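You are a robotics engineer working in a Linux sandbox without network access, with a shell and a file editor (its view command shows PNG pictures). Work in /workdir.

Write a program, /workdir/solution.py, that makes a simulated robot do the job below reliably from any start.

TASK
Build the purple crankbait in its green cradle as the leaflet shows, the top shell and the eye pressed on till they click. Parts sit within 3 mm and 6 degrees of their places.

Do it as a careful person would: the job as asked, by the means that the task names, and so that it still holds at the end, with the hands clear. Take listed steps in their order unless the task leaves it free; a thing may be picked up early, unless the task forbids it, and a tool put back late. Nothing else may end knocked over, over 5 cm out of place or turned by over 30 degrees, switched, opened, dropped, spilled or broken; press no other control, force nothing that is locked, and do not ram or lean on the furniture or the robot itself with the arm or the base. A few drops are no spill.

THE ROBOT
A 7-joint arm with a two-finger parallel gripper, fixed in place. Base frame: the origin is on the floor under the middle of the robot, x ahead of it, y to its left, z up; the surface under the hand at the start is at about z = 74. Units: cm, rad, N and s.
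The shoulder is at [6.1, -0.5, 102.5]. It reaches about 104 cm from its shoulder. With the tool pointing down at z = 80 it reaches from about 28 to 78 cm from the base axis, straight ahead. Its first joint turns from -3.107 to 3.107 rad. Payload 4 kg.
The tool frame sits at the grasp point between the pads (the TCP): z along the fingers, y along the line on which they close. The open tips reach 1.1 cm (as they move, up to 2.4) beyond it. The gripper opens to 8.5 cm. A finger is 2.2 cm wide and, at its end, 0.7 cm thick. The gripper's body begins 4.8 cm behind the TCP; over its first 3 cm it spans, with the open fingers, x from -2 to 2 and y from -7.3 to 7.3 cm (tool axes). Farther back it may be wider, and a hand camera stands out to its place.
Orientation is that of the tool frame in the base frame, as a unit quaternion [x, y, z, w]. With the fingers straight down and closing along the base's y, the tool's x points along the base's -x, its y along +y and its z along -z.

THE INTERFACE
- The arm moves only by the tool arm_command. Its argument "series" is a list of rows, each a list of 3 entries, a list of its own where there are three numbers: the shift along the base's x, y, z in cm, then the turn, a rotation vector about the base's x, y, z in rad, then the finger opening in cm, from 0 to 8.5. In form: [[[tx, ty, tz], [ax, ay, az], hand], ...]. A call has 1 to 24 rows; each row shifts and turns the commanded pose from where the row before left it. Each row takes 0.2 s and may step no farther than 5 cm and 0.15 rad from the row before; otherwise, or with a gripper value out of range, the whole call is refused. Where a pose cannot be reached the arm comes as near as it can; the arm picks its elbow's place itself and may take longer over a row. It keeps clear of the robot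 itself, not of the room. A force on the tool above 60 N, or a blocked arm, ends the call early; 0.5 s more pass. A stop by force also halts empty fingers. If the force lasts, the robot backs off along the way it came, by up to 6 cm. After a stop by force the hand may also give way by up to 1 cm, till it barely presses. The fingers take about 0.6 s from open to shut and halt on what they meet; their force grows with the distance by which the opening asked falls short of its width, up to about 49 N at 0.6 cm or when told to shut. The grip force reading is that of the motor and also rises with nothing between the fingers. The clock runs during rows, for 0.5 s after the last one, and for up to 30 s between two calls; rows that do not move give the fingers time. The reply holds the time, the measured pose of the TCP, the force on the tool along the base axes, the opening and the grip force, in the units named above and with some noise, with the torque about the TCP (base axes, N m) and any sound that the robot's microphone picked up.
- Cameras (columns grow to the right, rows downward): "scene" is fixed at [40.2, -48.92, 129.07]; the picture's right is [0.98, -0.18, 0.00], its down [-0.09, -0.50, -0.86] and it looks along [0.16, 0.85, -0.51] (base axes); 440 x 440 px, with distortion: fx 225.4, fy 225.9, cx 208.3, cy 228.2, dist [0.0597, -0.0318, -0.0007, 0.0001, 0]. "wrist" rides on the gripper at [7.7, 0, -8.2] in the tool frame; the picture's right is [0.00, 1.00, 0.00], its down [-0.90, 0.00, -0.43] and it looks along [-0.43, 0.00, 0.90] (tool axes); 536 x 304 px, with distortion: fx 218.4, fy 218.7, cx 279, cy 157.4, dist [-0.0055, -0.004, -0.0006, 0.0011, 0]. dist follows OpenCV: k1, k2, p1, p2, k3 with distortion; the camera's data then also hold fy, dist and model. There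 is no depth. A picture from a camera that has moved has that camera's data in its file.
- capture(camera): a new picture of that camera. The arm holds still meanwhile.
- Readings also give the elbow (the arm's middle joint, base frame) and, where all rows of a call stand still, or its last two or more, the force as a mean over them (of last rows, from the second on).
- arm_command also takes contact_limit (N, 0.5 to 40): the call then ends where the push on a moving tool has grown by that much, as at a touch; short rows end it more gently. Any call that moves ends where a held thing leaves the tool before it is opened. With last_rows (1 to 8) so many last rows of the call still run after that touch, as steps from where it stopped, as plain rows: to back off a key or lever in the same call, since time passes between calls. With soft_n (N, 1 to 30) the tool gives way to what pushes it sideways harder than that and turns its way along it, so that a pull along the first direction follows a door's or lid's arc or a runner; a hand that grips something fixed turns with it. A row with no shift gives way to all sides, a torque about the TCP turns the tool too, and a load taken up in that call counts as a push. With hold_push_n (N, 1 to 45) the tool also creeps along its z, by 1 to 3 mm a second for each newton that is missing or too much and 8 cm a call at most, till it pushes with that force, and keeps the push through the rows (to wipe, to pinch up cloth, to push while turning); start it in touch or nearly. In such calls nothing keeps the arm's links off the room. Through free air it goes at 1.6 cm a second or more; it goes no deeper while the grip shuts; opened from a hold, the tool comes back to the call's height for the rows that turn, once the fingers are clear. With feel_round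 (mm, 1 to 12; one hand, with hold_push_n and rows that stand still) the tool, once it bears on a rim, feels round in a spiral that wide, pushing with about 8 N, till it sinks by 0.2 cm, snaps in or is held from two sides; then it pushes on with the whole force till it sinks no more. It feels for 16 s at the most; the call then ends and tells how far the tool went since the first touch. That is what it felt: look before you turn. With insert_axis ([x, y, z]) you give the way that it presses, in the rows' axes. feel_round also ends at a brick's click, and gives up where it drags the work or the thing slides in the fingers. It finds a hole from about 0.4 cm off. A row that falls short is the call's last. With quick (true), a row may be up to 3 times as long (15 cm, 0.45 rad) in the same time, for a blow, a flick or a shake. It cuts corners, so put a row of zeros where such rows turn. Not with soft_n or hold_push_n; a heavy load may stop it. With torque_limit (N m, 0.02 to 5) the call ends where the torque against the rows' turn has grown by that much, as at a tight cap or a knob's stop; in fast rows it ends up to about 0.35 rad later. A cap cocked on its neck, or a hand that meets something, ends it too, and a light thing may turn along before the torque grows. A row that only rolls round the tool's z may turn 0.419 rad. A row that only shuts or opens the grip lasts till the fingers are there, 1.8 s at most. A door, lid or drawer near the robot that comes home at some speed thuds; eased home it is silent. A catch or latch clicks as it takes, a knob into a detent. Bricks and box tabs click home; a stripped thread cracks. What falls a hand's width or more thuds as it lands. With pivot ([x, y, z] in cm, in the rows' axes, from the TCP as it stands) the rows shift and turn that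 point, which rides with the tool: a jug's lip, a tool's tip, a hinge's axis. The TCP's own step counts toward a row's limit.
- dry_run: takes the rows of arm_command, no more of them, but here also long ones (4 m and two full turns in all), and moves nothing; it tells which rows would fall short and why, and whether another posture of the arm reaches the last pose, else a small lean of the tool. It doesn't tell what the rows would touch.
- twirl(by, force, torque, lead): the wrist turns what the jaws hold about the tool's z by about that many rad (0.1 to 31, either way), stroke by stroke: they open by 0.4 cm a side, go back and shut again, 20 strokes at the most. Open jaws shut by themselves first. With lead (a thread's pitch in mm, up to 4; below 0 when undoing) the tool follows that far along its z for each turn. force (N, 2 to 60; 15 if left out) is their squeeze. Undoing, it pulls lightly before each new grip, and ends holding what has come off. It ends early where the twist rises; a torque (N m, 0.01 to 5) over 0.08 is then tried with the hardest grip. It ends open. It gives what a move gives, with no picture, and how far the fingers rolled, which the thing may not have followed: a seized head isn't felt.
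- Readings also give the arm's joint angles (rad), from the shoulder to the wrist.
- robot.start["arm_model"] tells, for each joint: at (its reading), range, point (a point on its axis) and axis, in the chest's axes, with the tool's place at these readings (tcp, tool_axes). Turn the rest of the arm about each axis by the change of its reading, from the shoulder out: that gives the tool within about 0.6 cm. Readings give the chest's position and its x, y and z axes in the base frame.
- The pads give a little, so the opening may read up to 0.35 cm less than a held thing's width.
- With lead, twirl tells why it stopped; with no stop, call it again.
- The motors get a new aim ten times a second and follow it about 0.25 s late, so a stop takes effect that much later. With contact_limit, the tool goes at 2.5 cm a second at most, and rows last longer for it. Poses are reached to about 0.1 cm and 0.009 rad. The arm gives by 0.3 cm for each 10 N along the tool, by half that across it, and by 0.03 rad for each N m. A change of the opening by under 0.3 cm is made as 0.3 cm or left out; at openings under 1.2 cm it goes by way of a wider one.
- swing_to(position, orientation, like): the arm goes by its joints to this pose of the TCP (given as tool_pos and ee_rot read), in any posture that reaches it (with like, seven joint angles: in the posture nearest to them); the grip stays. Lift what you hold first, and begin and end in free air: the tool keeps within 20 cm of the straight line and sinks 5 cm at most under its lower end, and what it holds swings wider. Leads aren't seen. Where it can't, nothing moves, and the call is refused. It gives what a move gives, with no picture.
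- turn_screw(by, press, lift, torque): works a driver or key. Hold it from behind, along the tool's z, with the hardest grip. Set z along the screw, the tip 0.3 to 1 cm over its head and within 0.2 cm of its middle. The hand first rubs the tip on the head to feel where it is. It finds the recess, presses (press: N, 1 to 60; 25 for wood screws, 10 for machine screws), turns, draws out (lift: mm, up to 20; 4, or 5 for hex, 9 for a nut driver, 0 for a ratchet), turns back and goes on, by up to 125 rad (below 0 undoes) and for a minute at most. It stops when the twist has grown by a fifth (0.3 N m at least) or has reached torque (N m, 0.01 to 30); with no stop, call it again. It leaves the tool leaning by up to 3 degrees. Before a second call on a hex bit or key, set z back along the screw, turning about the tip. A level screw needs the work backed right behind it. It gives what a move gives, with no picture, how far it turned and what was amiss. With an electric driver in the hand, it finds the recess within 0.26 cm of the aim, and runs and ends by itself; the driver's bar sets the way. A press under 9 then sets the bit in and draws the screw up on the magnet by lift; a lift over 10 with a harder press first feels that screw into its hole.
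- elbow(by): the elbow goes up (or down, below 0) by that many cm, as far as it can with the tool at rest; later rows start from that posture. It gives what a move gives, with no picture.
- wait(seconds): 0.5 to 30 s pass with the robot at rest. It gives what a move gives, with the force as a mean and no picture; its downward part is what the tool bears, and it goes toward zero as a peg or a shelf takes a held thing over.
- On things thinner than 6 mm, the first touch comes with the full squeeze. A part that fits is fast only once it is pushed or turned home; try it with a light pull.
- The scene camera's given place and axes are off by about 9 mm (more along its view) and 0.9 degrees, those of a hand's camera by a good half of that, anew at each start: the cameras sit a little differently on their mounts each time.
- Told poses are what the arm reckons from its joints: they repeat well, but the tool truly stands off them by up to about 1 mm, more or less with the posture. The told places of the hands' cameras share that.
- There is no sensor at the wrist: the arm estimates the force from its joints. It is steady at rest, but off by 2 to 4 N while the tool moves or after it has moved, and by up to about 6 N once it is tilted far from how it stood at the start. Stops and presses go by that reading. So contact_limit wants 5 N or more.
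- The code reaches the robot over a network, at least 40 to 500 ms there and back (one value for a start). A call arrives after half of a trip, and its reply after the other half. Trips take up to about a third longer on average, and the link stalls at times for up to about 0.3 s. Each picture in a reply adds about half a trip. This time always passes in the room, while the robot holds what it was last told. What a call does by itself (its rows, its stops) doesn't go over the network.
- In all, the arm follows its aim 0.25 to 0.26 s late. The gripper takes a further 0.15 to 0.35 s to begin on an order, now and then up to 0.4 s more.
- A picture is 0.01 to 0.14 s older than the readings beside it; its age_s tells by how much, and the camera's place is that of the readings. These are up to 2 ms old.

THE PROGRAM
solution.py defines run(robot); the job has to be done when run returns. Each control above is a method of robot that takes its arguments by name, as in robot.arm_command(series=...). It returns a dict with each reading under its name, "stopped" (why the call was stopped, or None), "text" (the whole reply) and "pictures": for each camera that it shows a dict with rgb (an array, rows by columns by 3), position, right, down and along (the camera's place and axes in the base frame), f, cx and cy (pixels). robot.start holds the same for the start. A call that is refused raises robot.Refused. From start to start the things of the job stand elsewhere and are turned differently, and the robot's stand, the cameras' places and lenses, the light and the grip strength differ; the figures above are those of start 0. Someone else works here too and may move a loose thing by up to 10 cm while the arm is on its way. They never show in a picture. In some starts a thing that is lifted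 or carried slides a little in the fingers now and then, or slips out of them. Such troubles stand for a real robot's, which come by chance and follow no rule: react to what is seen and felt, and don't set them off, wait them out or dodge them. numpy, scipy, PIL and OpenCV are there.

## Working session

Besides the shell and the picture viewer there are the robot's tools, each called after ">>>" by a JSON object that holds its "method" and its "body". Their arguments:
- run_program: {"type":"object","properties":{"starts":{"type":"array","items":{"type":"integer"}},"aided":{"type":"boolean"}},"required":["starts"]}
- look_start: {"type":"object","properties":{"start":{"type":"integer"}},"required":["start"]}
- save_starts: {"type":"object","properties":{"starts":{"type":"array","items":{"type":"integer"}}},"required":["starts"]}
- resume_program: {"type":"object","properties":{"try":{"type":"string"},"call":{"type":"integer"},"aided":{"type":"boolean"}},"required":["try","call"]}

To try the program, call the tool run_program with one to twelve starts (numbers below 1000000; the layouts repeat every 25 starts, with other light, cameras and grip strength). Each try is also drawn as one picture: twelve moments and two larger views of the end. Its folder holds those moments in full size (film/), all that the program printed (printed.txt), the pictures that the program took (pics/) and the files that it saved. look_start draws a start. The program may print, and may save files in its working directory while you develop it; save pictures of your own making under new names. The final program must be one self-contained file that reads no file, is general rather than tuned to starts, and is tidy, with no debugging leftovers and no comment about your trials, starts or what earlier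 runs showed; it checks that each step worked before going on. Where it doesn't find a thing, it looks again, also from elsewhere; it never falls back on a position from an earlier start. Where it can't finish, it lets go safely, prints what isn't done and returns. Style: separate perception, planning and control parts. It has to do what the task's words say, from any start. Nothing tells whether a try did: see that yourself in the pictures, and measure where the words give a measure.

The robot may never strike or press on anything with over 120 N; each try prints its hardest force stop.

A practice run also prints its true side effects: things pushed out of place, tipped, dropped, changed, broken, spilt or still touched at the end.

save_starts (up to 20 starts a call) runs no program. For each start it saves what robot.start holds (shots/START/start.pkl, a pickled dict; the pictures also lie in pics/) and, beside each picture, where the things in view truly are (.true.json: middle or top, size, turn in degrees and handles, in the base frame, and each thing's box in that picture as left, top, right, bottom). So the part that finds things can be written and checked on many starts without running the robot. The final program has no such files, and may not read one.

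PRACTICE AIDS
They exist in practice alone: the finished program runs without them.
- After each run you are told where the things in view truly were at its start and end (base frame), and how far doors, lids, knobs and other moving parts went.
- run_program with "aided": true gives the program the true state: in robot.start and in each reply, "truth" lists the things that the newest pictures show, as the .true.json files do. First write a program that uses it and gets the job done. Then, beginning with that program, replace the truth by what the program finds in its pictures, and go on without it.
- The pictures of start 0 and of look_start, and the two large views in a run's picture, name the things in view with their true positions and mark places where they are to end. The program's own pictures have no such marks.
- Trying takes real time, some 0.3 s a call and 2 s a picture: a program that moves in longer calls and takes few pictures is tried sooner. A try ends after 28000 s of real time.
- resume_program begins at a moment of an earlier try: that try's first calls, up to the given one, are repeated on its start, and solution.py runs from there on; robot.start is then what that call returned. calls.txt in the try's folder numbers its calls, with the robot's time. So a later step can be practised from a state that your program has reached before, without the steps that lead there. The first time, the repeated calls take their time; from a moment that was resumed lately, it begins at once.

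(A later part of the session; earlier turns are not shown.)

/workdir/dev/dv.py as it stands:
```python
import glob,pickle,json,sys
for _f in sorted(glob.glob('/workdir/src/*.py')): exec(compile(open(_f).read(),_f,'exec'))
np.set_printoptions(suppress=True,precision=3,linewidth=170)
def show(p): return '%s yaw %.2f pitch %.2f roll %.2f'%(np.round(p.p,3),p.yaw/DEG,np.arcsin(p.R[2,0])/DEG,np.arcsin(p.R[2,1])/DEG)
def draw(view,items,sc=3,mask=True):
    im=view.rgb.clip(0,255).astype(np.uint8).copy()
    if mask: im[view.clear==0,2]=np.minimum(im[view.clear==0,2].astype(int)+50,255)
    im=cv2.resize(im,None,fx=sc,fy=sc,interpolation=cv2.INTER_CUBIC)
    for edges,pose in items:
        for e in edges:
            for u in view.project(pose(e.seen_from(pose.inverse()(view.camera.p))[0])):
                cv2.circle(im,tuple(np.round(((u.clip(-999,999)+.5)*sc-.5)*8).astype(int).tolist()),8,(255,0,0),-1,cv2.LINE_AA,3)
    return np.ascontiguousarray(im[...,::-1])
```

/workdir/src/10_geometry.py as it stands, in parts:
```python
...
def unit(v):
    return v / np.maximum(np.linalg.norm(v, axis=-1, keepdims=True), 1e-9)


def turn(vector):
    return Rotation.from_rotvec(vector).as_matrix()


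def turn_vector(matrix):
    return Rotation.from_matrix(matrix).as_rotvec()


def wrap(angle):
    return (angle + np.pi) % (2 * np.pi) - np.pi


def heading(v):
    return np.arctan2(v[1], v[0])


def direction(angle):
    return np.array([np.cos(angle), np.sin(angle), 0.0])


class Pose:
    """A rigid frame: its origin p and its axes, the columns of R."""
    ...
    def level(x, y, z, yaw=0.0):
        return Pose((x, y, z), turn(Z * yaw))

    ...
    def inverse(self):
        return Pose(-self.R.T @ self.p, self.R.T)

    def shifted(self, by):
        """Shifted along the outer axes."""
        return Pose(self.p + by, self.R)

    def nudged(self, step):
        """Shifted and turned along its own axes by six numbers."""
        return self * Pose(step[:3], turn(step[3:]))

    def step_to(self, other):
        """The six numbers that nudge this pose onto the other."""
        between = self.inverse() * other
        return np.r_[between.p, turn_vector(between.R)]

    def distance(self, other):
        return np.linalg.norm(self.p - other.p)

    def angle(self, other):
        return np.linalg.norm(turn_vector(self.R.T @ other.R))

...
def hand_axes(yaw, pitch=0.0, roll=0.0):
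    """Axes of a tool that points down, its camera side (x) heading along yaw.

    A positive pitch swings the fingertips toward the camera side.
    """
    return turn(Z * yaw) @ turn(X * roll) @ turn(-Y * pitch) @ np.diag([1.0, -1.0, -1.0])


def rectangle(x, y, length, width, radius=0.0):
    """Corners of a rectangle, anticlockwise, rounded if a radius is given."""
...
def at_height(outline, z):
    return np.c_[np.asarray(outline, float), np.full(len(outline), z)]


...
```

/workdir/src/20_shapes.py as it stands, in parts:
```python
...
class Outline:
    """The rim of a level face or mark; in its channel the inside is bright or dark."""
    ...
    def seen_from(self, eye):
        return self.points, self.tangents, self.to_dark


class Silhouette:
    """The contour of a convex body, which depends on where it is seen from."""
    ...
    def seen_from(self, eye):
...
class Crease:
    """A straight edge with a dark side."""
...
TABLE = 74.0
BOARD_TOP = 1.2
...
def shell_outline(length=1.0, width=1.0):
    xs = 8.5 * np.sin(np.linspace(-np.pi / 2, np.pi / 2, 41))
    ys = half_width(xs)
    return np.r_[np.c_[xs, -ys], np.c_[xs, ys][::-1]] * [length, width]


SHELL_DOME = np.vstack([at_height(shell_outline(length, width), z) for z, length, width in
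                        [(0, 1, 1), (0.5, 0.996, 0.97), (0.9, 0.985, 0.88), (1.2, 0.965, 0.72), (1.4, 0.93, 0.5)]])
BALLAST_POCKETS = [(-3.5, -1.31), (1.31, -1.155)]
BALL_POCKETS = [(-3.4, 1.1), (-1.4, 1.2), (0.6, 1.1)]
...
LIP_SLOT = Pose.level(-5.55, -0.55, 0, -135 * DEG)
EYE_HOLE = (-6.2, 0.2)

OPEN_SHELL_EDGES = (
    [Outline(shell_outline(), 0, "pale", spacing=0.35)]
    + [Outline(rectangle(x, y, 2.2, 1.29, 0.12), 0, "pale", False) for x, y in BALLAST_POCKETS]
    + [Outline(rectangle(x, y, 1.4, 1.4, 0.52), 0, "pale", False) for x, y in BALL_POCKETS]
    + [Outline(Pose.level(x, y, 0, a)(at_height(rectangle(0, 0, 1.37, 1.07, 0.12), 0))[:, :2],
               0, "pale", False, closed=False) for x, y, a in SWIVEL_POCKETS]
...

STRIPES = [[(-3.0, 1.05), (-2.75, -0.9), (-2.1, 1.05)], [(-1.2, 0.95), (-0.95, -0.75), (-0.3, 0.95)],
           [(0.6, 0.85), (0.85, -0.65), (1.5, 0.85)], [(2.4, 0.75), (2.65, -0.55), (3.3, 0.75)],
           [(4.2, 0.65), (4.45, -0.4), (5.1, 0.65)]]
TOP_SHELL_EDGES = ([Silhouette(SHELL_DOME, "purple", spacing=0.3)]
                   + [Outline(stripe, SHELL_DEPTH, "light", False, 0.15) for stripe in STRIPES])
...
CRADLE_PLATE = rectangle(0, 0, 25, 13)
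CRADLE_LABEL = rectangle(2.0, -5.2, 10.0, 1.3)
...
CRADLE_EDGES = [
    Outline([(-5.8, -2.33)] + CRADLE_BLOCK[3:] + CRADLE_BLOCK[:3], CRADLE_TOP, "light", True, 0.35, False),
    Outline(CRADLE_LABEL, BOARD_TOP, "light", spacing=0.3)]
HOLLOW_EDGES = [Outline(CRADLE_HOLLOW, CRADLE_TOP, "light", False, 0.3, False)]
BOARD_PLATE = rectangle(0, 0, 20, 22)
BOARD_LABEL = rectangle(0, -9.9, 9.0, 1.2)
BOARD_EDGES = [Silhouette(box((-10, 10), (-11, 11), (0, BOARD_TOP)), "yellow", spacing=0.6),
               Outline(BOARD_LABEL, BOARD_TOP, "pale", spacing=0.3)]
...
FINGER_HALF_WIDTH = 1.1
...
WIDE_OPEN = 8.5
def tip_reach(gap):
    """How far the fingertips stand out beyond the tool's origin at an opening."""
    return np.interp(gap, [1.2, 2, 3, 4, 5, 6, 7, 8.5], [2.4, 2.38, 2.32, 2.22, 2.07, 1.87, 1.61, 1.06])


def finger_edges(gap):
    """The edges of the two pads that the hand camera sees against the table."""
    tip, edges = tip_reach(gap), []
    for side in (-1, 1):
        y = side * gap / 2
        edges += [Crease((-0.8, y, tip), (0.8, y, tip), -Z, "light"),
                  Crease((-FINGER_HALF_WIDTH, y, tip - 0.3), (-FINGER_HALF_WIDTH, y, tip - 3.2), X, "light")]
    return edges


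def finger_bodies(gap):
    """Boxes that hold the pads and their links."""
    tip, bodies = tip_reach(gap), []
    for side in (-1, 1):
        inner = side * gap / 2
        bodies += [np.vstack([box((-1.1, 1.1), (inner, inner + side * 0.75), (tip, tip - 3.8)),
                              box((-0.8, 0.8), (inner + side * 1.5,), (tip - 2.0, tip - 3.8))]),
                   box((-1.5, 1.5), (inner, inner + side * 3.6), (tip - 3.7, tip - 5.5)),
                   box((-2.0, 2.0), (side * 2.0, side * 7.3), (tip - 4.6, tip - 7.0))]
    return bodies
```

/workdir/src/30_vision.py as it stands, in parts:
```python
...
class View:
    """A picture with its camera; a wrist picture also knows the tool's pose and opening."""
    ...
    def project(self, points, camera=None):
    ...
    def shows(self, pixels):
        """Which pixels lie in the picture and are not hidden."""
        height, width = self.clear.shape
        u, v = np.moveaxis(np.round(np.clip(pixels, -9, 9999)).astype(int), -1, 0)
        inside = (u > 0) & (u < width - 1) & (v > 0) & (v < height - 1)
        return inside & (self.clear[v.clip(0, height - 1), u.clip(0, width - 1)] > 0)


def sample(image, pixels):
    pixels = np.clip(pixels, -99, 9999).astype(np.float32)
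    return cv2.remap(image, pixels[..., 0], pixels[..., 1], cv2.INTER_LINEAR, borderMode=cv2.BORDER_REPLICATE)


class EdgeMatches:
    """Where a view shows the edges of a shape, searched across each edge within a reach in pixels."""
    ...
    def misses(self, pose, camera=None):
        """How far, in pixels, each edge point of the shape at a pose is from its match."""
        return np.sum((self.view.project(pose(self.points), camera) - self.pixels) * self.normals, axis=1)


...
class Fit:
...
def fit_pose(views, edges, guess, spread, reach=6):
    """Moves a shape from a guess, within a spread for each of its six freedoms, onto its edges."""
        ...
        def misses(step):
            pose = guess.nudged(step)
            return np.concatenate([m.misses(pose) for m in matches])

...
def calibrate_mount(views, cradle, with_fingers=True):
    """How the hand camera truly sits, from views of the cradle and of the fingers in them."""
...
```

View /tmp/a.png

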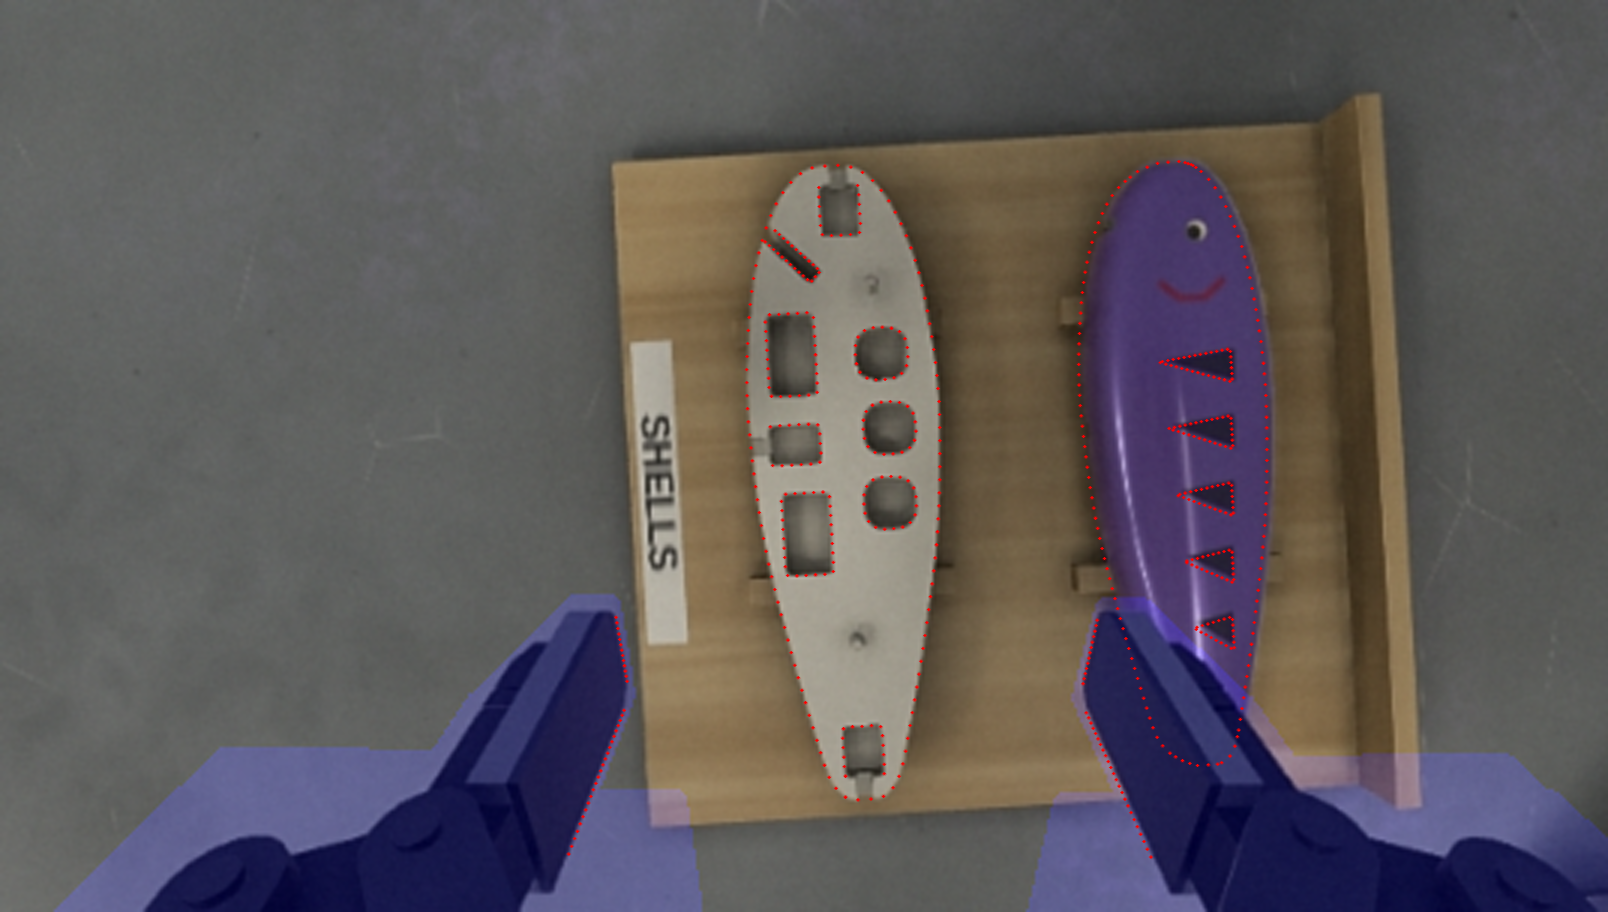

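```bash
cd /workdir; cat > dev/t2.py <<'E'
exec(open('/workdir/dev/dv.py').read())
from scipy.optimize import least_squares
caps=pickle.load(open('runs/004_start21/caps.pkl','rb'))
a=np.arcsin(.4303); M=Pose((7.7,0,-8.2),np.array([[0,1,0],[-np.cos(a),0,-np.sin(a)],[-np.sin(a),0,np.cos(a)]]).T)
def mk(c,e=np.zeros(6)):
    p=c['pictures']['wrist']; return View(p,e,tool=View(p).told*M.inverse(),gap=8.51)
vs=[mk(c,np.array([-0.345, -0.23, -0.22, -0.0008, 0.0015, -0.0006])) for c in caps]
def refine(views,make,x0,sx,pose0,spread,its=8):
    x=np.array(x0,float); sx=np.array(sx,float); n=len(x)
    pose0=fit_pose(views,make(x),pose0,[1,1,1,.001,.001,.1]).pose
    for it in range(its):
        E=make(x); Ep=[make(x+np.eye(n)[k]*sx[k]*0.05) for k in range(n)]
        H=np.diag(sx**-2.); g=(x-x0)/sx**2; sh=[]; rs=[]
        pose0=fit_pose(views,E,pose0,[1,1,1,0,0,.1],2).pose
        for v in views:
            f=fit_pose([v],E,pose0,spread,3); P=f.pose; eye=P.inverse()(v.camera.p); sh.append(f.share)
            R=[];J=[]
            for k,e in enumerate(E):
                m=EdgeMatches(v,[e],P,4 if it<3 else 2)
                if not len(m.points): continue
                r=m.misses(P); u=v.project(P(m.points)); u0=v.project(P(e.seen_from(eye)[0]))
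                def off(e2):
                    p2,t2,_=e2.seen_from(eye); u2=v.project(P(p2)); i=np.linalg.norm(u[:,None]-u2[None],axis=2).argmin(1)
                    return np.sum((u2[i]-u)*m.normals,1)
                Jm=np.array([off(Ep[j][k])/(sx[j]*0.05) if len(Ep[j][k].seen_from(eye)[0])==len(u0) else 0*r for j in range(n)]).T
                Jp=np.array([(m.misses(P.nudged(np.eye(6)[j]*1e-4))-r)/1e-4 for j in range(6)]).T
                w=np.sqrt(m.weights/(1+(r/(3 if it<3 else 1))**2)**2)/0.6; R.append(r*w); J.append(np.c_[Jm,Jp]*w[:,None]); rs.append(r[m.weights>0])
            if not R: continue
            R=np.concatenate(R);J=np.vstack(J); A=J.T@J; A[n:,n:]+=np.diag(np.array(spread)**-2.); b=J.T@R; b[n:]+=pose0.step_to(P)/np.array(spread)**2
            K=A[:n,n:]@np.linalg.inv(A[n:,n:]); H+=A[:n,:n]-K@A[n:,:n]; g+=b[:n]-K@b[n:]
        x-=np.linalg.solve(H,g)
    print('share',np.mean(sh),'med',np.median(abs(np.concatenate(rs))),show(pose0)); print(np.round(x,3).tolist()); return x,pose0
def top(x):
    dome=np.vstack([at_height(shell_outline(l,w),z) for z,l,w in [(0,1,1),(0.5,x[0],x[1]),(0.9,x[2],x[3]),(1.2,x[4],x[5]),(1.4,x[6],x[7])]])
    S=x[8:38].reshape(5,3,2)
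    return [Silhouette(dome,'purple',spacing=.3)]+[Outline(s,x[41],'light',False,.15) for s in S]+[Outline(rectangle(x[38],x[39],x[40],x[40],x[40]/2-.001),x[41],'purple',False,.1)]
if __name__=='__main__':
    sp=[.03,.03,.03,.002,.002,.002]
    x,p=refine(vs[12:36],top,np.r_[.996,.97,.985,.88,.965,.72,.93,.5,np.ravel(STRIPES),-6.2,.2,.6,1.4],np.r_[[.03]*8,[.2]*33,.05],Pose.level(67.7,23.6,75.8,-93*DEG),sp)
    def board(x): return [BOARD_EDGES[0],Outline(rectangle(*x[:4]),x[4],'pale',spacing=.3)]
    refine(vs[36:60],board,[0,-9.9,9,1.4,1.2],[.5]*4+[.03],Pose.level(55.7,-33.5,74,-82*DEG),sp)
    def cr(x): return [Outline(x[:12].reshape(6,2),2.4,'light',True,.35,False),Outline(rectangle(*x[12:16]),x[16],'light',spacing=.3),Outline(x[17:].reshape(-1,2),2.4,'light',False,.3,False)]
    x0=np.r_[np.ravel([(-5.8, -2.33)] + CRADLE_BLOCK[3:] + CRADLE_BLOCK[:3]),2,-5.2,10,1.3,1.2,np.ravel(CRADLE_HOLLOW)]
    refine(vs[:12],cr,x0,[.05]*len(x0),Pose.level(55.7,-4.8,74,-116*DEG),sp)
    def sl(x): return OPEN_SHELL_EDGES[:-1]+[Outline(Pose.level(x[0],x[1],0,x[2])(at_height(rectangle(0.85, 0, 1.7, x[3]), 0))[:, :2], 0, "pale", False, 0.15, False)]
    refine(vs[12:24],sl,[-5.55,-.55,-135*DEG,.4],[.1]*4,Pose.level(58.2,24.1,77.2,-93*DEG),sp,4)
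E
python3 dev/t2.py
```

```text
share 0.9147708556397554 med 0.18032495677470692 [67.634 23.631 75.946] yaw -92.87 pitch 0.13 roll 0.28
[0.993, 0.949, 0.978, 0.887, 0.942, 0.778, 0.902, 0.498, -2.97, 1.059, -2.768, -0.958, -2.132, 1.015, -1.213, 0.94, -1.015, -0.836, -0.348, 0.915, 0.559, 0.837, 0.758, -0.713, 1.43, 0.807, 2.318, 0.726, 2.505, -0.619, 3.184, 0.692, 4.083, 0.65, 4.285, -0.437, 5.1, 0.65, -6.222, 0.222, 0.575, 1.351]
share 0.9396382038355565 med 0.14296983182430284 [ 55.708 -33.448  74.092] yaw -81.52 pitch -0.07 roll -0.03
[0.01, -10.164, 9.0, 1.4, 1.201]
share 0.9986814345991561 med 0.05358169600367632 [55.675 -4.816 74.08 ] yaw -116.23 pitch -0.05 roll -0.08
[-5.803, -2.335, -3.994, -3.411, 9.512, -3.407, 9.509, 3.408, -9.504, 3.402, -9.498, -0.15, 2.007, -5.199, 10.016, 1.319, 1.226, -5.8, -2.277, -2.518, -2.678, 1.589, -2.423, 5.512, -1.639, 8.57, -0.866, 8.568, 0.866, 5.51, 1.635, 1.593, 2.413, -2.514, 2.665, -5.825, 2.275, -7.615, 1.594, -8.551, 0.787, -8.567, -0.6]
share 0.9921528252752139 med 0.08695785701275002 [58.144 24.083 77.268] yaw -92.81 pitch -0.04 roll -0.01
[-5.54, -0.543, -2.355, 0.4]
```

```bash
cd /workdir; python3 - <<'E'
import re
p='src/20_shapes.py'; s=open(p).read()
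a=s.index('STRIPES = '); b=s.index('TOP_SHELL_EDGES')
s=s[:a]+'''STRIPES = [[(-2.96 + 1.765 * k, 1.05 - 0.11 * k), (-2.76 + 1.765 * k, -0.955 + 0.115 * k),
            (-2.10 + 1.765 * k, 1.02 - 0.11 * k)] for k in range(5)]
'''+s[b:]
s=s.replace("[(0, 1, 1), (0.5, 0.996, 0.97), (0.9, 0.985, 0.88), (1.2, 0.965, 0.72), (1.4, 0.93, 0.5)]","[(0, 1, 1), (0.5, 0.994, 0.955), (0.9, 0.981, 0.9), (1.2, 0.95, 0.8), (1.4, 0.91, 0.58)]")
s=s.replace("rectangle(0, -9.9, 9.0, 1.2)","rectangle(0, -10.18, 9.0, 1.4)").replace("EYE_HOLE = (-6.2, 0.2)","EYE_HOLE = (-6.21, 0.21)")
s=s.replace("""                  Crease((-FINGER_HALF""","""                  Crease((FINGER_HALF_WIDTH, y + side * 0.15, tip), (FINGER_HALF_WIDTH, y + side * 0.55, tip),
                         -Z, "light"),
                  Crease((-FINGER_HALF""")
s=s.replace("""box((-1.5, 1.5), (inner, inner + side * 3.6), (tip - 3.7, tip - 5.5)),
                   box((-2.0, 2.0), (side * 2.0, side * 7.3), (tip - 4.6, tip - 7.0))]""","""box((-1.5, 1.5), (inner + side * 0.3, inner + side * 3.6), (tip - 3.9, tip - 5.5)),
                   box((-2.0, 2.0), (side * 2.0, side * 7.3), (tip - 5.6, tip - 7.0))]""")
open(p,'w').write(s)
E
cat > src/35_search.py <<'E'
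def white_point(picture):
    """The colour cast of a picture, taken from its grey table and scaled to a standard brightness."""
    rgb = cv2.blur(np.asarray(picture["rgb"], np.float32)[..., :3], (5, 5))[::3, ::3].reshape(-1, 3)
    logs = np.log(rgb[(rgb.min(1) > 40) & (rgb.max(1) < 250)])
    if len(logs) < 100:
        return np.ones(3)
    tints, cast = logs - logs.mean(1, keepdims=True), np.zeros(3)
    for radius in (0.2, 0.12, 0.08, 0.06):
        weights = np.exp(-np.sum((tints - cast) ** 2, axis=1) / radius ** 2) + 1e-12
        cast = weights @ tints / weights.sum()
    return np.exp(cast + weights @ logs.mean(1) / weights.sum()) / 110


def ramp(value, low, high):
    return np.clip((value - low) / (high - low), 0, 1)


def likeness(rgb, colour):
    """From 0 to 1, how much pixels look like a colour."""
    r, g, b = np.moveaxis(np.log(rgb + 8), -1, 0)
    if colour == "green":
        return ramp(g - r, 0.07, 0.17) * ramp(g - b, 0.02, 0.1)
    if colour == "wood":
        return ramp(r - b, 0.18, 0.35) * ramp(r - g, 0.04, 0.1) * ramp(r - g, 0.6, 0.45)
    if colour == "purple":
        return ramp(b - g, 0.2, 0.4) * ramp(r - g, 0.0, 0.1)
    if colour == "lime":
        return ramp(g - b, 0.35, 0.55) * ramp(r - g, 0.1, 0.04) * ramp(r - g, -0.25, -0.15)
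    if colour == "red":
        return ramp(r - g, 0.5, 0.8) * ramp(r - b, 0.4, 0.7)
    if colour == "brass":
        return ramp(r - b, 0.85, 1.1) * ramp(r - g, 0.12, 0.2) * ramp(r - g, 0.65, 0.5)
    grey = ramp(abs(r - b - 0.05), 0.32, 0.2) * ramp(abs(g - r), 0.16, 0.08)
    if colour == "dark":
        return ramp(g, np.log(100), np.log(75)) * grey
    return ramp(g, np.log(85), np.log(175)) * grey


class PlanView:
    """A view redrawn as seen from straight above, true at one height."""

    def __init__(self, view, centre, radius, z, cell):
        self.origin, self.z, self.cell = np.asarray(centre)[:2] - radius, z, cell
        steps = np.arange(0, 2 * radius, cell)
        xs, ys = np.meshgrid(self.origin[0] + steps, self.origin[1] + steps)
        pixels = view.project(np.dstack([xs, ys, np.full(xs.shape, z)]))
        self.rgb, self.shown = sample(view.rgb, pixels), view.shows(pixels)

    def matches(self, pattern, count=3, turns=60):
        """The best separate (score, level pose) pairs for a pattern.

        A pattern is a list of (colour, outline, cut-out or None, weight): the score is the
        weighted sum of the colour's mean likeness in these areas.
        """
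        radius = max(np.linalg.norm(outline, axis=1).max() for _, outline, _, _ in pattern)
        half = int(radius / self.cell) + 2
        maps = {colour: ((likeness(self.rgb, colour) - 0.4) * self.shown).astype(np.float32)
                for colour, *_ in pattern}
        best, best_yaw = np.full(self.shown.shape, -9.0), np.zeros(self.shown.shape)
        for yaw in np.arange(turns) * 2 * np.pi / turns:
            score = sum(cv2.filter2D(image, -1, self._kernel(pattern, colour, yaw, half),
                                     borderType=cv2.BORDER_CONSTANT) for colour, image in maps.items())
            best_yaw[score > best] = yaw
            best = np.maximum(best, score)
        found = []
        for _ in range(count):
            row, column = np.unravel_index(best.argmax(), best.shape)
            x, y = self.origin + self.cell * np.array([column, row])
            found.append((best[row, column], Pose.level(x, y, self.z, best_yaw[row, column])))
            cv2.circle(best, (int(column), int(row)), int(0.6 * half), -9.0, -1)
        return found

    def _kernel(self, pattern, wanted, yaw, half):
        kernel = np.zeros((2 * half + 1, 2 * half + 1), np.float32)
        for colour, outline, cut_out, weight in pattern:
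            if colour != wanted:
                continue
            area = np.zeros_like(kernel)
            for corners, value in ((outline, 1.0), (cut_out, 0.0)):
                if corners is not None:
                    cells = np.asarray(corners) @ turn(Z * yaw)[:2, :2].T / self.cell + half
                    cv2.fillPoly(area, [np.round(cells * 16).astype(np.int32)], value, cv2.LINE_8, 4)
            kernel += weight * area / max(area.sum(), 1)
        return kernel


class Thing:
    """What it takes to find one kind of thing: a plan pattern at a height, and edges to fit."""

    def __init__(self, name, pattern, pattern_z, frame_z, edges, spread, turns=(0, np.pi), cell=0.3):
        self.name, self.pattern, self.edges, self.spread = name, pattern, edges, spread
        self.pattern_z, self.frame_z, self.turns, self.cell = pattern_z, frame_z, turns, cell

    def guesses(self, view, centre, radius, count=3):
        plan = PlanView(view, centre, radius, TABLE + self.pattern_z, self.cell)
        return [(score, pose.shifted(Z * (self.frame_z - self.pattern_z)))
                for score, pose in plan.matches(self.pattern, count) if score > 0.25]

    def candidates(self, view, centre, radius):
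        """Fits near the likely places within a radius of a centre, the best first."""
        fits = [max((self.fit([view], pose * Pose.level(0, 0, 0, extra), 1.0) for extra in self.turns),
                    key=lambda fit: fit.share) for _, pose in self.guesses(view, centre, radius)]
        return sorted(fits, key=lambda fit: -fit.share * min(fit.count, 120))

    def fit(self, views, guess, reach=0.5, spread=None):
        """Fits the edges, which may lie up to a reach in cm off the guess."""
        pixels = reach * views[-1].focal[0] / views[-1].camera.distance(guess)
        return fit_pose(views, self.edges, guess, spread or self.spread, int(np.clip(pixels, 3, 14)))


STANDING = [2, 2, 0.15, 0.003, 0.003, 0.15]
LYING = [2, 2, 1.0, 0.15, 0.15, 0.15]
CRADLE = Thing("cradle",
               [("green", CRADLE_PLATE, CRADLE_LABEL, 1.0), ("green", CRADLE_LABEL, None, -0.2),
                ("green", rectangle(0, 0, 30, 18), CRADLE_PLATE, -0.8)],
               BOARD_TOP, 0, CRADLE_EDGES + HOLLOW_EDGES, STANDING, cell=0.5)
BOARD = Thing("fittings board",
              [("wood", BOARD_PLATE, BOARD_LABEL, 1.0), ("wood", BOARD_LABEL, None, -0.2),
               ("wood", rectangle(0, 0, 25, 27), BOARD_PLATE, -0.8)],
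              BOARD_TOP, 0, BOARD_EDGES, STANDING, np.arange(4) * np.pi / 2, cell=0.5)
OPEN_SHELL = Thing("open shell",
                   [("white", shell_outline(), None, 2.0), ("white", shell_outline(1.12, 1.4), shell_outline(), -1.2)]
                   + [("white", rectangle(x, y, 1.8, 0.9), None, -0.22) for x, y in BALLAST_POCKETS]
                   + [("white", rectangle(x, y, 0.9, 0.9), None, -0.12) for x, y in BALL_POCKETS],
                   3.0, 3.0, OPEN_SHELL_EDGES, LYING)
TOP_SHELL = Thing("top shell",
                  [("purple", shell_outline(), None, 1.0), ("purple", shell_outline(1.2, 1.6), shell_outline(), -1.0)],
                  2.4, 1.6, TOP_SHELL_EDGES, LYING)


E
cat > src/40_kin.py <<'E'
# ======================================================================================
# Planning
# ======================================================================================

class Kinematics:
    """The arm's model: what it reaches, and with which joint angles when its elbow is up."""

    def __init__(self, start):
        model = start["arm_model"]
        chest = Pose(start["chest position"], np.array(start["chest axes"]).T)
        self.at, self.limits = np.array(model["at"]), np.array(model["range"])
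        self.points, self.axes = chest(model["point"]), unit(np.array(model["axis"]) @ chest.R.T)
        self.tool = chest * Pose(model["tcp"], np.array(model["tool_axes"]).T)
        self.shoulder = np.r_[self.points[0, :2], self.points[1, 2]]
        self.upper, self.fore = np.linalg.norm(self.points[[3, 5]] - self.points[[1, 3]], axis=1)
        self.hand = np.linalg.norm(self.tool.p - self.points[5])

    def azimuth(self, point):
        return heading(point - self.shoulder)

    def radius(self, point):
        return np.linalg.norm((point - self.shoulder)[:2])

    def place(self, azimuth, radius, z):
        return np.r_[(self.shoulder + radius * direction(azimuth))[:2], z]

    def spare_reach(self, pose):
        """How much farther from the shoulder the wrist could be."""
        return self.upper + self.fore - np.linalg.norm(pose.p - self.hand * pose.R[:, 2] - self.shoulder)

    def polar(self, pose):
        """Azimuth, radius, height, lean (two numbers) and twist, the last three from the arm's plane."""
        azimuth = self.azimuth(pose.p)
        axes = turn(-Z * azimuth) @ pose.R
        lean = unit(np.cross(-Z, axes[:, 2])) * np.arccos(np.clip(-axes[2, 2], -1, 1))
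        return np.r_[azimuth, self.radius(pose.p), pose.p[2], lean[:2], heading(turn(-lean) @ axes[:, 0])]

    def from_polar(self, values):
        return Pose(self.place(*values[:3]), turn(Z * values[0]) @ turn([*values[3:5], 0]) @ hand_axes(values[5]))

    def twist(self, pose):
        return self.polar(pose)[5]

    def forward(self, angles):
        pose = self.tool
        for k in reversed(range(len(angles))):
            R = turn(self.axes[k] * (angles[k] - self.at[k]))
            pose = Pose(self.points[k] - R @ self.points[k], R) * pose
        return pose

    def posture(self, pose):
        """Joint angles for a pose with the elbow as upright as the joints' ranges allow, or None."""
        wrist = pose.p - self.hand * pose.R[:, 2]
        angles = np.array([self.azimuth(wrist), 0.7, 0, 1.2, 0, 1.1, self.twist(pose)])
        for swivel in np.arange(0, 1.3, 0.2) * -np.sign(angles[6]):
            angles[2] = swivel
            angles = self._solve(angles, pose, [0, 1, 3, 4, 5, 6])
            if angles is None:
                return None
            if np.all((angles > self.limits[:, 0] + 0.15) & (angles < self.limits[:, 1] - 0.15)):
                return angles
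        return None

    def _solve(self, angles, pose, free):
        for _ in range(30):
            error = pose.step_to(self.forward(angles))
            if abs(error).max() < 1e-3:
                return angles
            slopes = np.array([(pose.step_to(self.forward(angles + 1e-5 * np.eye(7)[k])) - error) / 1e-5
                               for k in free]).T
            step = -np.linalg.lstsq(slopes, error, rcond=None)[0]
            angles[free] += step * min(1, 0.3 / abs(step).max())
        return None


E
cat > src/60_arm.py <<'E'
# ======================================================================================
# Control
# ======================================================================================

class Trouble(Exception):
    """A step did not work out."""


class Dropped(Trouble):
    """The held part has left the fingers."""


class Arm:
    """Moves the tool, keeping track of the commanded pose from which rows count."""

    ROWS_PER_CALL = 24
    SAFE_Z = TABLE + 13

    def __init__(self, robot):
        self.robot = robot
        self.kinematics = Kinematics(robot.start)
        self.opening = WIDE_OPEN
        self.held_width = None
        self.clicks = 0
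        self._read(robot.start)
        self.aim = self.pose

    def _read(self, reply):
        self.pose = Pose(reply["tool_pos"], Rotation.from_quat(reply["ee_rot"]).as_matrix())
        self.force = np.array(reply["contact_force"], float)
        self.gap, self.squeeze = reply["finger_gap"], reply["gripper_force"]
        self.joints = np.array(reply["joint angles"], float)
        self.stopped = reply["stopped"]
        self.clicks += "click" in reply["text"]

    def follow(self, poses, **options):
        """Runs through poses, one for each row. False if a call ended early."""
        for first in range(0, len(poses), self.ROWS_PER_CALL):
            rows, aim = [], self.aim
            for pose in poses[first:first + self.ROWS_PER_CALL]:
                rows.append([(pose.p - aim.p).tolist(), turn_vector(pose.R @ aim.R.T).tolist(), float(self.opening)])
                aim = pose
            self._read(self.robot.arm_command(series=rows, **options))
            self.aim = self.pose if self.stopped else aim
            if self.stopped:
                return False
        return True

    def line(self, target, step):
        between = self.aim.step_to(target)
        count = int(max(np.linalg.norm(between[:3]) / step, np.linalg.norm(between[3:]) / 0.14)) + 1
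        return [self.aim.nudged(between * (k + 1) / count) for k in range(count)]

    def _through_air(self, poses):
        """Follows poses on which nothing should be met, and checks the arrival."""
        target = poses[-1]
        if not self.follow(poses):
            raise Trouble(f"a move was stopped: {self.stopped}")
        if self.pose.distance(target) > 0.4:
            self.follow([target] * 3)
        if self.pose.distance(target) > 0.6 or self.pose.angle(target) > 0.05:
            self.aim = self.pose
            raise Trouble("the arm fell short of a pose")
        self.aim = self.aim.nudged(0.25 * self.aim.step_to(self.pose))

    def move(self, target, step=2.5):
        """A straight move through free air."""
        self._through_air(self.line(target, step))

    def rise(self, z):
        """Goes up to a height, nearer to the shoulder if the reach requires it."""
        if self.pose.p[2] < z - 0.3:
            self.move(self.within_reach(self.aim.shifted(Z * (z - self.aim.p[2]))))

    def within_reach(self, pose):
        inward = -direction(self.kinematics.azimuth(pose.p))
        for _ in range(200):
            if self.kinematics.spare_reach(pose) > 0.5:
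                break
            pose = pose.shifted(0.2 * inward)
        return pose

    def travel(self, target):
        """Goes round the shoulder to a pose, turning the wrist the way that its range allows."""
        start, end = self.kinematics.polar(self.aim), self.kinematics.polar(target)
        start[5] = self.joints[6] + wrap(start[5] - self.joints[6])
        if abs(end[5]) > 2.95 and end[5] * start[5] < 0:
            end[5] -= np.sign(end[5]) * 2 * np.pi
        end[0] = start[0] + wrap(end[0] - start[0])
        for count in range(2, 200):
            speeds = np.minimum(np.minimum(np.arange(count), np.arange(count)[::-1]) + 1, 3)
            poses = [self.within_reach(self.kinematics.from_polar(start + (end - start) * share))
                     for share in np.cumsum(speeds)[:-1] / speeds.sum()] + [target]
            if all(a.distance(b) < 3.5 and a.angle(b) < 0.14 for a, b in zip([self.aim] + poses, poses)):
                break
        self._through_air(poses)

    def swing(self, target):
        """Goes to a high pose by the joints, ending with the elbow up; by rows if that is refused."""
        angles = self.kinematics.posture(target)
        if angles is not None:
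            try:
                self._read(self.robot.swing_to(position=target.p.tolist(), like=angles.tolist(),
                                               orientation=Rotation.from_matrix(target.R).as_quat().tolist()))
                self.aim = self.pose
            except self.robot.Refused:
                pass
        if self.pose.distance(target) > 0.5 or self.pose.angle(target) > 0.05:
            self.travel(target)

    def settle(self, target, tolerance=0.035, tries=5):
        """Aims at a nearby pose again until the fingertips stand within a tolerance of it, seen from above."""
        self.move(target, 1.0)
        tips = Z * tip_reach(self.gap)
        for _ in range(tries):
            if np.linalg.norm((self.pose(tips) - target(tips))[:2]) < tolerance:
                return
            self._through_air([target.shifted(0.15 * Z), target])

    def touch(self, target, limit=6.0, step=0.15):
        """Moves slowly toward a pose. True if something was met on the way."""
        return not self.follow(self.line(target, step), contact_limit=limit)

    def set_fingers(self, opening):
        self.opening = float(np.clip(opening, 0, WIDE_OPEN))
        self.follow([self.aim] * 3)


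E
cat > dev/t3.py <<'E'
exec(open('/workdir/dev/dv.py').read())
import time
for s in list(range(27))+[50]:
    st=pickle.load(open(f'shots/{s}/start.pkl','rb')); t=time.time()
    p=st['pictures']['scene']; v=View(p,white=white_point(p))
    T=[t_ for t_ in json.load(open(f'shots/{s}/pics/000_scene.true.json'))['things'] if t_['name']=='lure cradle']
    g=CRADLE.guesses(v,(35,0),80)
    K=Kinematics(st); q=K.posture(Pose((55,0,85),hand_axes(3.1)))
    print(s,white_point(p).round(2),white_point(st['pictures']['wrist']).round(2),[(round(a,2),(b.p-T[0]['centre'])[:2].round(0).tolist() if T else b.p) for a,b in g],round(time.time()-t,1),q if s<2 else q is not None)
E
python3 dev/t3.py | sed 's/np.float64//g'
```

```text
0 [0.97 0.92 0.88] [0.92 0.9  0.82] [((0.81), [-1.0, -0.0]), ((0.39), [10.0, 1.0]), ((0.36), [-9.0, -8.0])] 0.3 [-0.252  0.681 -0.4    1.626  0.318  0.9    2.833]
1 [1.06 1.03 0.97] [0.9  0.86 0.78] [((0.9), [1.0, 3.0]), ((0.38), [-6.0, 11.0]), ((0.34), [8.0, -5.0])] 0.2 [-0.253  0.681 -0.4    1.626  0.318  0.9    2.833]
2 [0.88 0.85 0.82] [0.9  0.86 0.83] [((0.89), [-1.0, -0.0]), ((0.35), [11.0, 0.0]), ((0.34), [-9.0, -7.0])] 0.2 True
3 [0.97 0.92 0.86] [0.86 0.86 0.86] [((0.92), [-0.0, -0.0]), ((0.41), [7.0, -8.0]), ((0.36), [-3.0, 10.0])] 0.2 True
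4 [0.9  0.88 0.85] [0.93 0.87 0.8 ] [((0.89), [-0.0, 1.0]), ((0.36), [-11.0, 1.0]), ((0.34), [10.0, 0.0])] 0.2 True
5 [1.1  1.08 1.06] [0.95 0.91 0.88] [((0.89), [-0.0, -1.0]), ((0.36), [-8.0, 6.0]), ((0.32), [7.0, -8.0])] 0.2 True
6 [1.09 1.09 1.09] [0.98 0.98 0.95] [((0.88), [-0.0, -2.0]), ((0.37), [7.0, 6.0]), ((0.35), [-4.0, -12.0])] 0.2 True
7 [1.03 1.06 1.08] [1.02 1.11 1.12] [((0.89), [-1.0, -2.0]), ((0.36), [8.0, 4.0]), ((0.32), [9.0, -6.0])] 0.2 True
8 [1.1  1.02 0.97] [0.88 0.82 0.77] [((0.79), [1.0, -0.0]), ((0.36), [12.0, -4.0]), ((0.34), [-9.0, -4.0])] 0.2 True
9 [1.08 1.13 1.12] [1.03 1.   0.96] [((0.88), [-1.0, -1.0]), ((0.35), [2.0, 9.0]), ((0.35), [2.0, -11.0])] 0.2 True
10 [0.84 0.83 0.85] [1.11 1.08 1.08] [((0.8), [1.0, -2.0]), ((0.36), [5.0, 8.0]), ((0.35), [-8.0, -6.0])] 0.2 True
11 [1.08 1.04 1.03] [1.07 1.06 1.08] [((0.9), [-0.0, -0.0]), ((0.34), [4.0, -15.0]), ((0.33), [-6.0, 8.0])] 0.2 True
12 [1.01 0.92 0.85] [0.91 0.85 0.8 ] [((0.89), [0.0, -1.0]), ((0.36), [1.0, 10.0]), ((0.33), [8.0, -8.0])] 0.2 True
13 [0.98 0.95 0.9 ] [1.12 1.07 1.01] [((0.9), [-2.0, 1.0]), ((0.36), [3.0, -8.0]), ((0.33), [-12.0, 4.0])] 0.2 True
14 [0.99 0.95 0.92] [1.02 1.   0.98] [((0.92), [0.0, 1.0]), ((0.41), [7.0, -7.0]), ((0.37), [-5.0, 10.0])] 0.2 True
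15 [1.2  1.15 1.13] [1.15 1.06 0.96] [((0.86), [0.0, -0.0]), ((0.35), [5.0, 9.0]), ((0.35), [-0.0, -11.0])] 0.2 True
16 [1.07 1.04 0.99] [1.08 1.07 1.04] [((0.87), [-0.0, 2.0]), ((0.36), [9.0, 7.0]), ((0.36), [8.0, -4.0])] 0.2 True
17 [0.82 0.85 0.86] [0.86 0.89 0.87] [((0.9), [0.0, 1.0]), ((0.36), [-6.0, 10.0]), ((0.33), [6.0, 10.0])] 0.2 True
18 [1.15 1.16 1.16] [1.22 1.18 1.16] [((0.87), [-3.0, -0.0]), ((0.36), [-12.0, -6.0]), ((0.34), [-12.0, 4.0])] 0.2 True
19 [0.8  0.81 0.82] [0.78 0.78 0.79] [((0.89), [0.0, 2.0]), ((0.35), [9.0, 8.0]), ((0.34), [-9.0, -4.0])] 0.2 True
20 [0.89 0.91 0.86] [1.03 1.03 0.98] [((0.89), [0.0, -1.0]), ((0.35), [11.0, 1.0]), ((0.34), [-9.0, 4.0])] 0.2 True
21 [0.85 0.86 0.83] [0.99 0.99 0.97] [((0.89), [-1.0, 2.0]), ((0.36), [-1.0, 13.0]), ((0.36), [-3.0, -8.0])] 0.2 True
22 [1.05 1.04 1.  ] [1.01 0.98 0.91] [((0.76), [1.0, 1.0]), ((0.38), [-10.0, 1.0]), ((0.3), [-4.0, 10.0])] 0.2 True
23 [0.96 0.92 0.87] [0.85 0.8  0.75] [((0.9), [1.0, -1.0]), ((0.35), [-10.0, -1.0]), ((0.33), [11.0, -2.0])] 0.2 True
24 [1.02 0.98 0.93] [1.18 1.16 1.09] [((0.88), [1.0, -2.0]), ((0.37), [-5.0, -11.0]), ((0.32), [10.0, 3.0])] 0.2 True
25 [1.01 1.04 1.02] [0.93 0.96 0.96] [((0.82), [1.0, 1.0]), ((0.39), [13.0, 2.0]), ((0.36), [-8.0, -6.0])] 0.2 True
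26 [1.04 1.02 0.94] [0.95 0.92 0.84] [((0.88), [-0.0, -1.0]), ((0.34), [-8.0, 7.0]), ((0.32), [1.0, -11.0])] 0.2 True
50 [0.82 0.81 0.79] [0.98 0.92 0.87] [((0.87), [-2.0, 1.0]), ((0.4), [9.0, 1.0]), ((0.31), [-12.0, 3.0])] 0.2 True
```

```bash
cd /workdir; cat > dev/wrap.py <<'E'


import pickle as _pickle, traceback as _tb
np.set_printoptions(suppress=True, precision=3, linewidth=170)
def show(p): return '%s y%.2f p%.2f r%.2f'%(np.round(p.p,3),p.yaw/DEG,np.arcsin(p.R[2,0])/DEG,np.arcsin(p.R[2,1])/DEG)
class _Spy:
    def __init__(s, robot):
        s._r=robot; s.start=robot.start; s.Refused=robot.Refused; s.caps=[]; s.last=robot.start; s.n=0; s.log=open('log.txt','w'); s.truth=robot.start.get('truth')
    def __getattr__(s, name):
        f=getattr(s._r,name)
        def g(**kw):
            try: r=f(**kw)
            except s._r.Refused as e:
                s.log.write(f'   REFUSED {name} {e}\n'); print('REFUSED',name,e); raise
            s.n+=1
            if name=='capture':
                p=dict(r['pictures'][kw['camera']]); p['rgb']=cv2.imencode('.png',np.asarray(p['rgb']))[1]
                s.truth=r.get('truth')
                s.caps.append(dict(n=s.n,cam=kw['camera'],pic=p,truth=r.get('truth'),read={k:v for k,v in s.last.items() if k not in('pictures','truth','text')}))
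                s.log.write(f'{s.n} capture #{len(s.caps)-1}\n')
            elif 'tool_pos' in r:
                s.last=r
                known=('time_s','tool_pos','ee_rot','contact_force','moment','finger_gap','gripper_force','joint','elbow','chest')
                extra=[l for l in r['text'].split('\n') if not l.startswith(known)]
                o={k:v for k,v in kw.items() if k not in('series','like','position','orientation')}
                if 'series' in kw: o['d']=np.round(np.sum([x[0] for x in kw['series']],0),2).tolist(); o['g']=round(kw['series'][-1][2],2)
                s.log.write(f"{s.n} {name[:5]} t{r['time_s']} {o} p{r['tool_pos']} F{r['contact_force']} gap {r['finger_gap']}/{r['gripper_force']} q3 {r['joint angles'][2]} q7 {r['joint angles'][6]} {' | '.join(x[:130] for x in extra)}\n")
            s.log.flush()
            return r
        return g
_run=run
def run(robot):
    global print, SPY
    SPY=spy=_Spy(robot)
    import builtins
    def print(*a):
        t=' '.join(str(x) for x in a); spy.log.write('>> '+t+'\n')
        if not QUIET: builtins.print(f'[{spy.n}]',t)
    try: _run(spy)
    except Exception: builtins.print(_tb.format_exc()); spy.log.write('>> CRASH '+_tb.format_exc())
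    finally: _pickle.dump(spy.caps,open('caps.pkl','wb')); spy.log.close()
QUIET=False
E
cat >> dev/dv.py <<'E'
def load(run):
    d=sorted(glob.glob(f'/workdir/runs/{run}*'))[-1]; caps=pickle.load(open(d+'/caps.pkl','rb'))
    for c in caps: c['pic']['rgb']=cv2.imdecode(c['pic']['rgb'],1); c['tool']=Pose(c['read']['tool_pos'],Rotation.from_quat(c['read']['ee_rot']).as_matrix())
    return caps
def mkview(c,e=np.zeros(6),w=np.ones(3)): return View(c['pic'],np.array(e),w,c['tool'],c['read']['finger_gap'])
E
cat > src/65_eyes.py <<'E'
class Eyes:
    """Takes the hand camera to where it sees things, and finds them."""

    MOUNT = Pose((7.7, 0, -8.2), turn(-Y * 25.5 * DEG) @ turn(Z * np.pi / 2))

    def __init__(self, robot, arm):
        self.robot, self.arm, self.kinematics = robot, arm, arm.kinematics
        self.mount_error = np.zeros(6)
        self.white = None

    def look(self):
        picture = self.robot.capture(camera="wrist")["pictures"]["wrist"]
        if self.white is None:
            self.white = white_point(picture)
        return View(picture, self.mount_error, self.white, self.arm.pose, self.arm.gap)

    def overview(self, azimuth, radius=46.0):
        """A view of the table from high up."""
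        self.arm.rise(self.arm.SAFE_Z)
        self.arm.opening = WIDE_OPEN
        self.arm.swing(Pose(self.kinematics.place(azimuth, radius, TABLE + 27), hand_axes(azimuth, 33 * DEG)))
        return self.look()

    def calibrate(self, cradle, overview):
        azimuth = self.kinematics.azimuth(cradle.p)
        over = self.kinematics.place(azimuth, self.kinematics.radius(cradle.p) - 2, self.arm.SAFE_Z)
        side = direction(azimuth + np.pi / 2)
        views = [overview]
        for shift, twist, pitch in [(-11, 0, 25), (11, 0, 25), (0, 0, 0), (0, 120, 0), (0, -120, 0)]:
            self.arm.swing(Pose(over + shift * side, hand_axes(azimuth + twist * DEG, pitch * DEG)))
            views.append(self.look())
        self.mount_error, fit = calibrate_mount(views, cradle)
        return fit


E
cat > dev/x5.py <<'E'
def run(robot):
    arm=Arm(robot); eyes=Eyes(robot,arm); K=arm.kinematics
    p=robot.start['pictures']['scene']; g=CRADLE.guesses(View(p,white=white_point(p)),(35,0),80)[0][1]
    az=K.azimuth(g.p)
    v=eyes.overview(az,40); f=CRADLE.candidates(v,g.p,25)[0]; print(show(f.pose),f.share)
    f=eyes.calibrate(f.pose,v); print('CAL',eyes.mount_error.round(4).tolist(),show(f.pose),f.share)
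    eyes.look()
    eyes.overview(az-0.5); eyes.overview(az+0.5); eyes.overview(az+0.5,62)
E
cat src/*.py dev/x5.py dev/wrap.py > solution.py; echo "QUIET=True" >> solution.py
```

```text
(no output)
```

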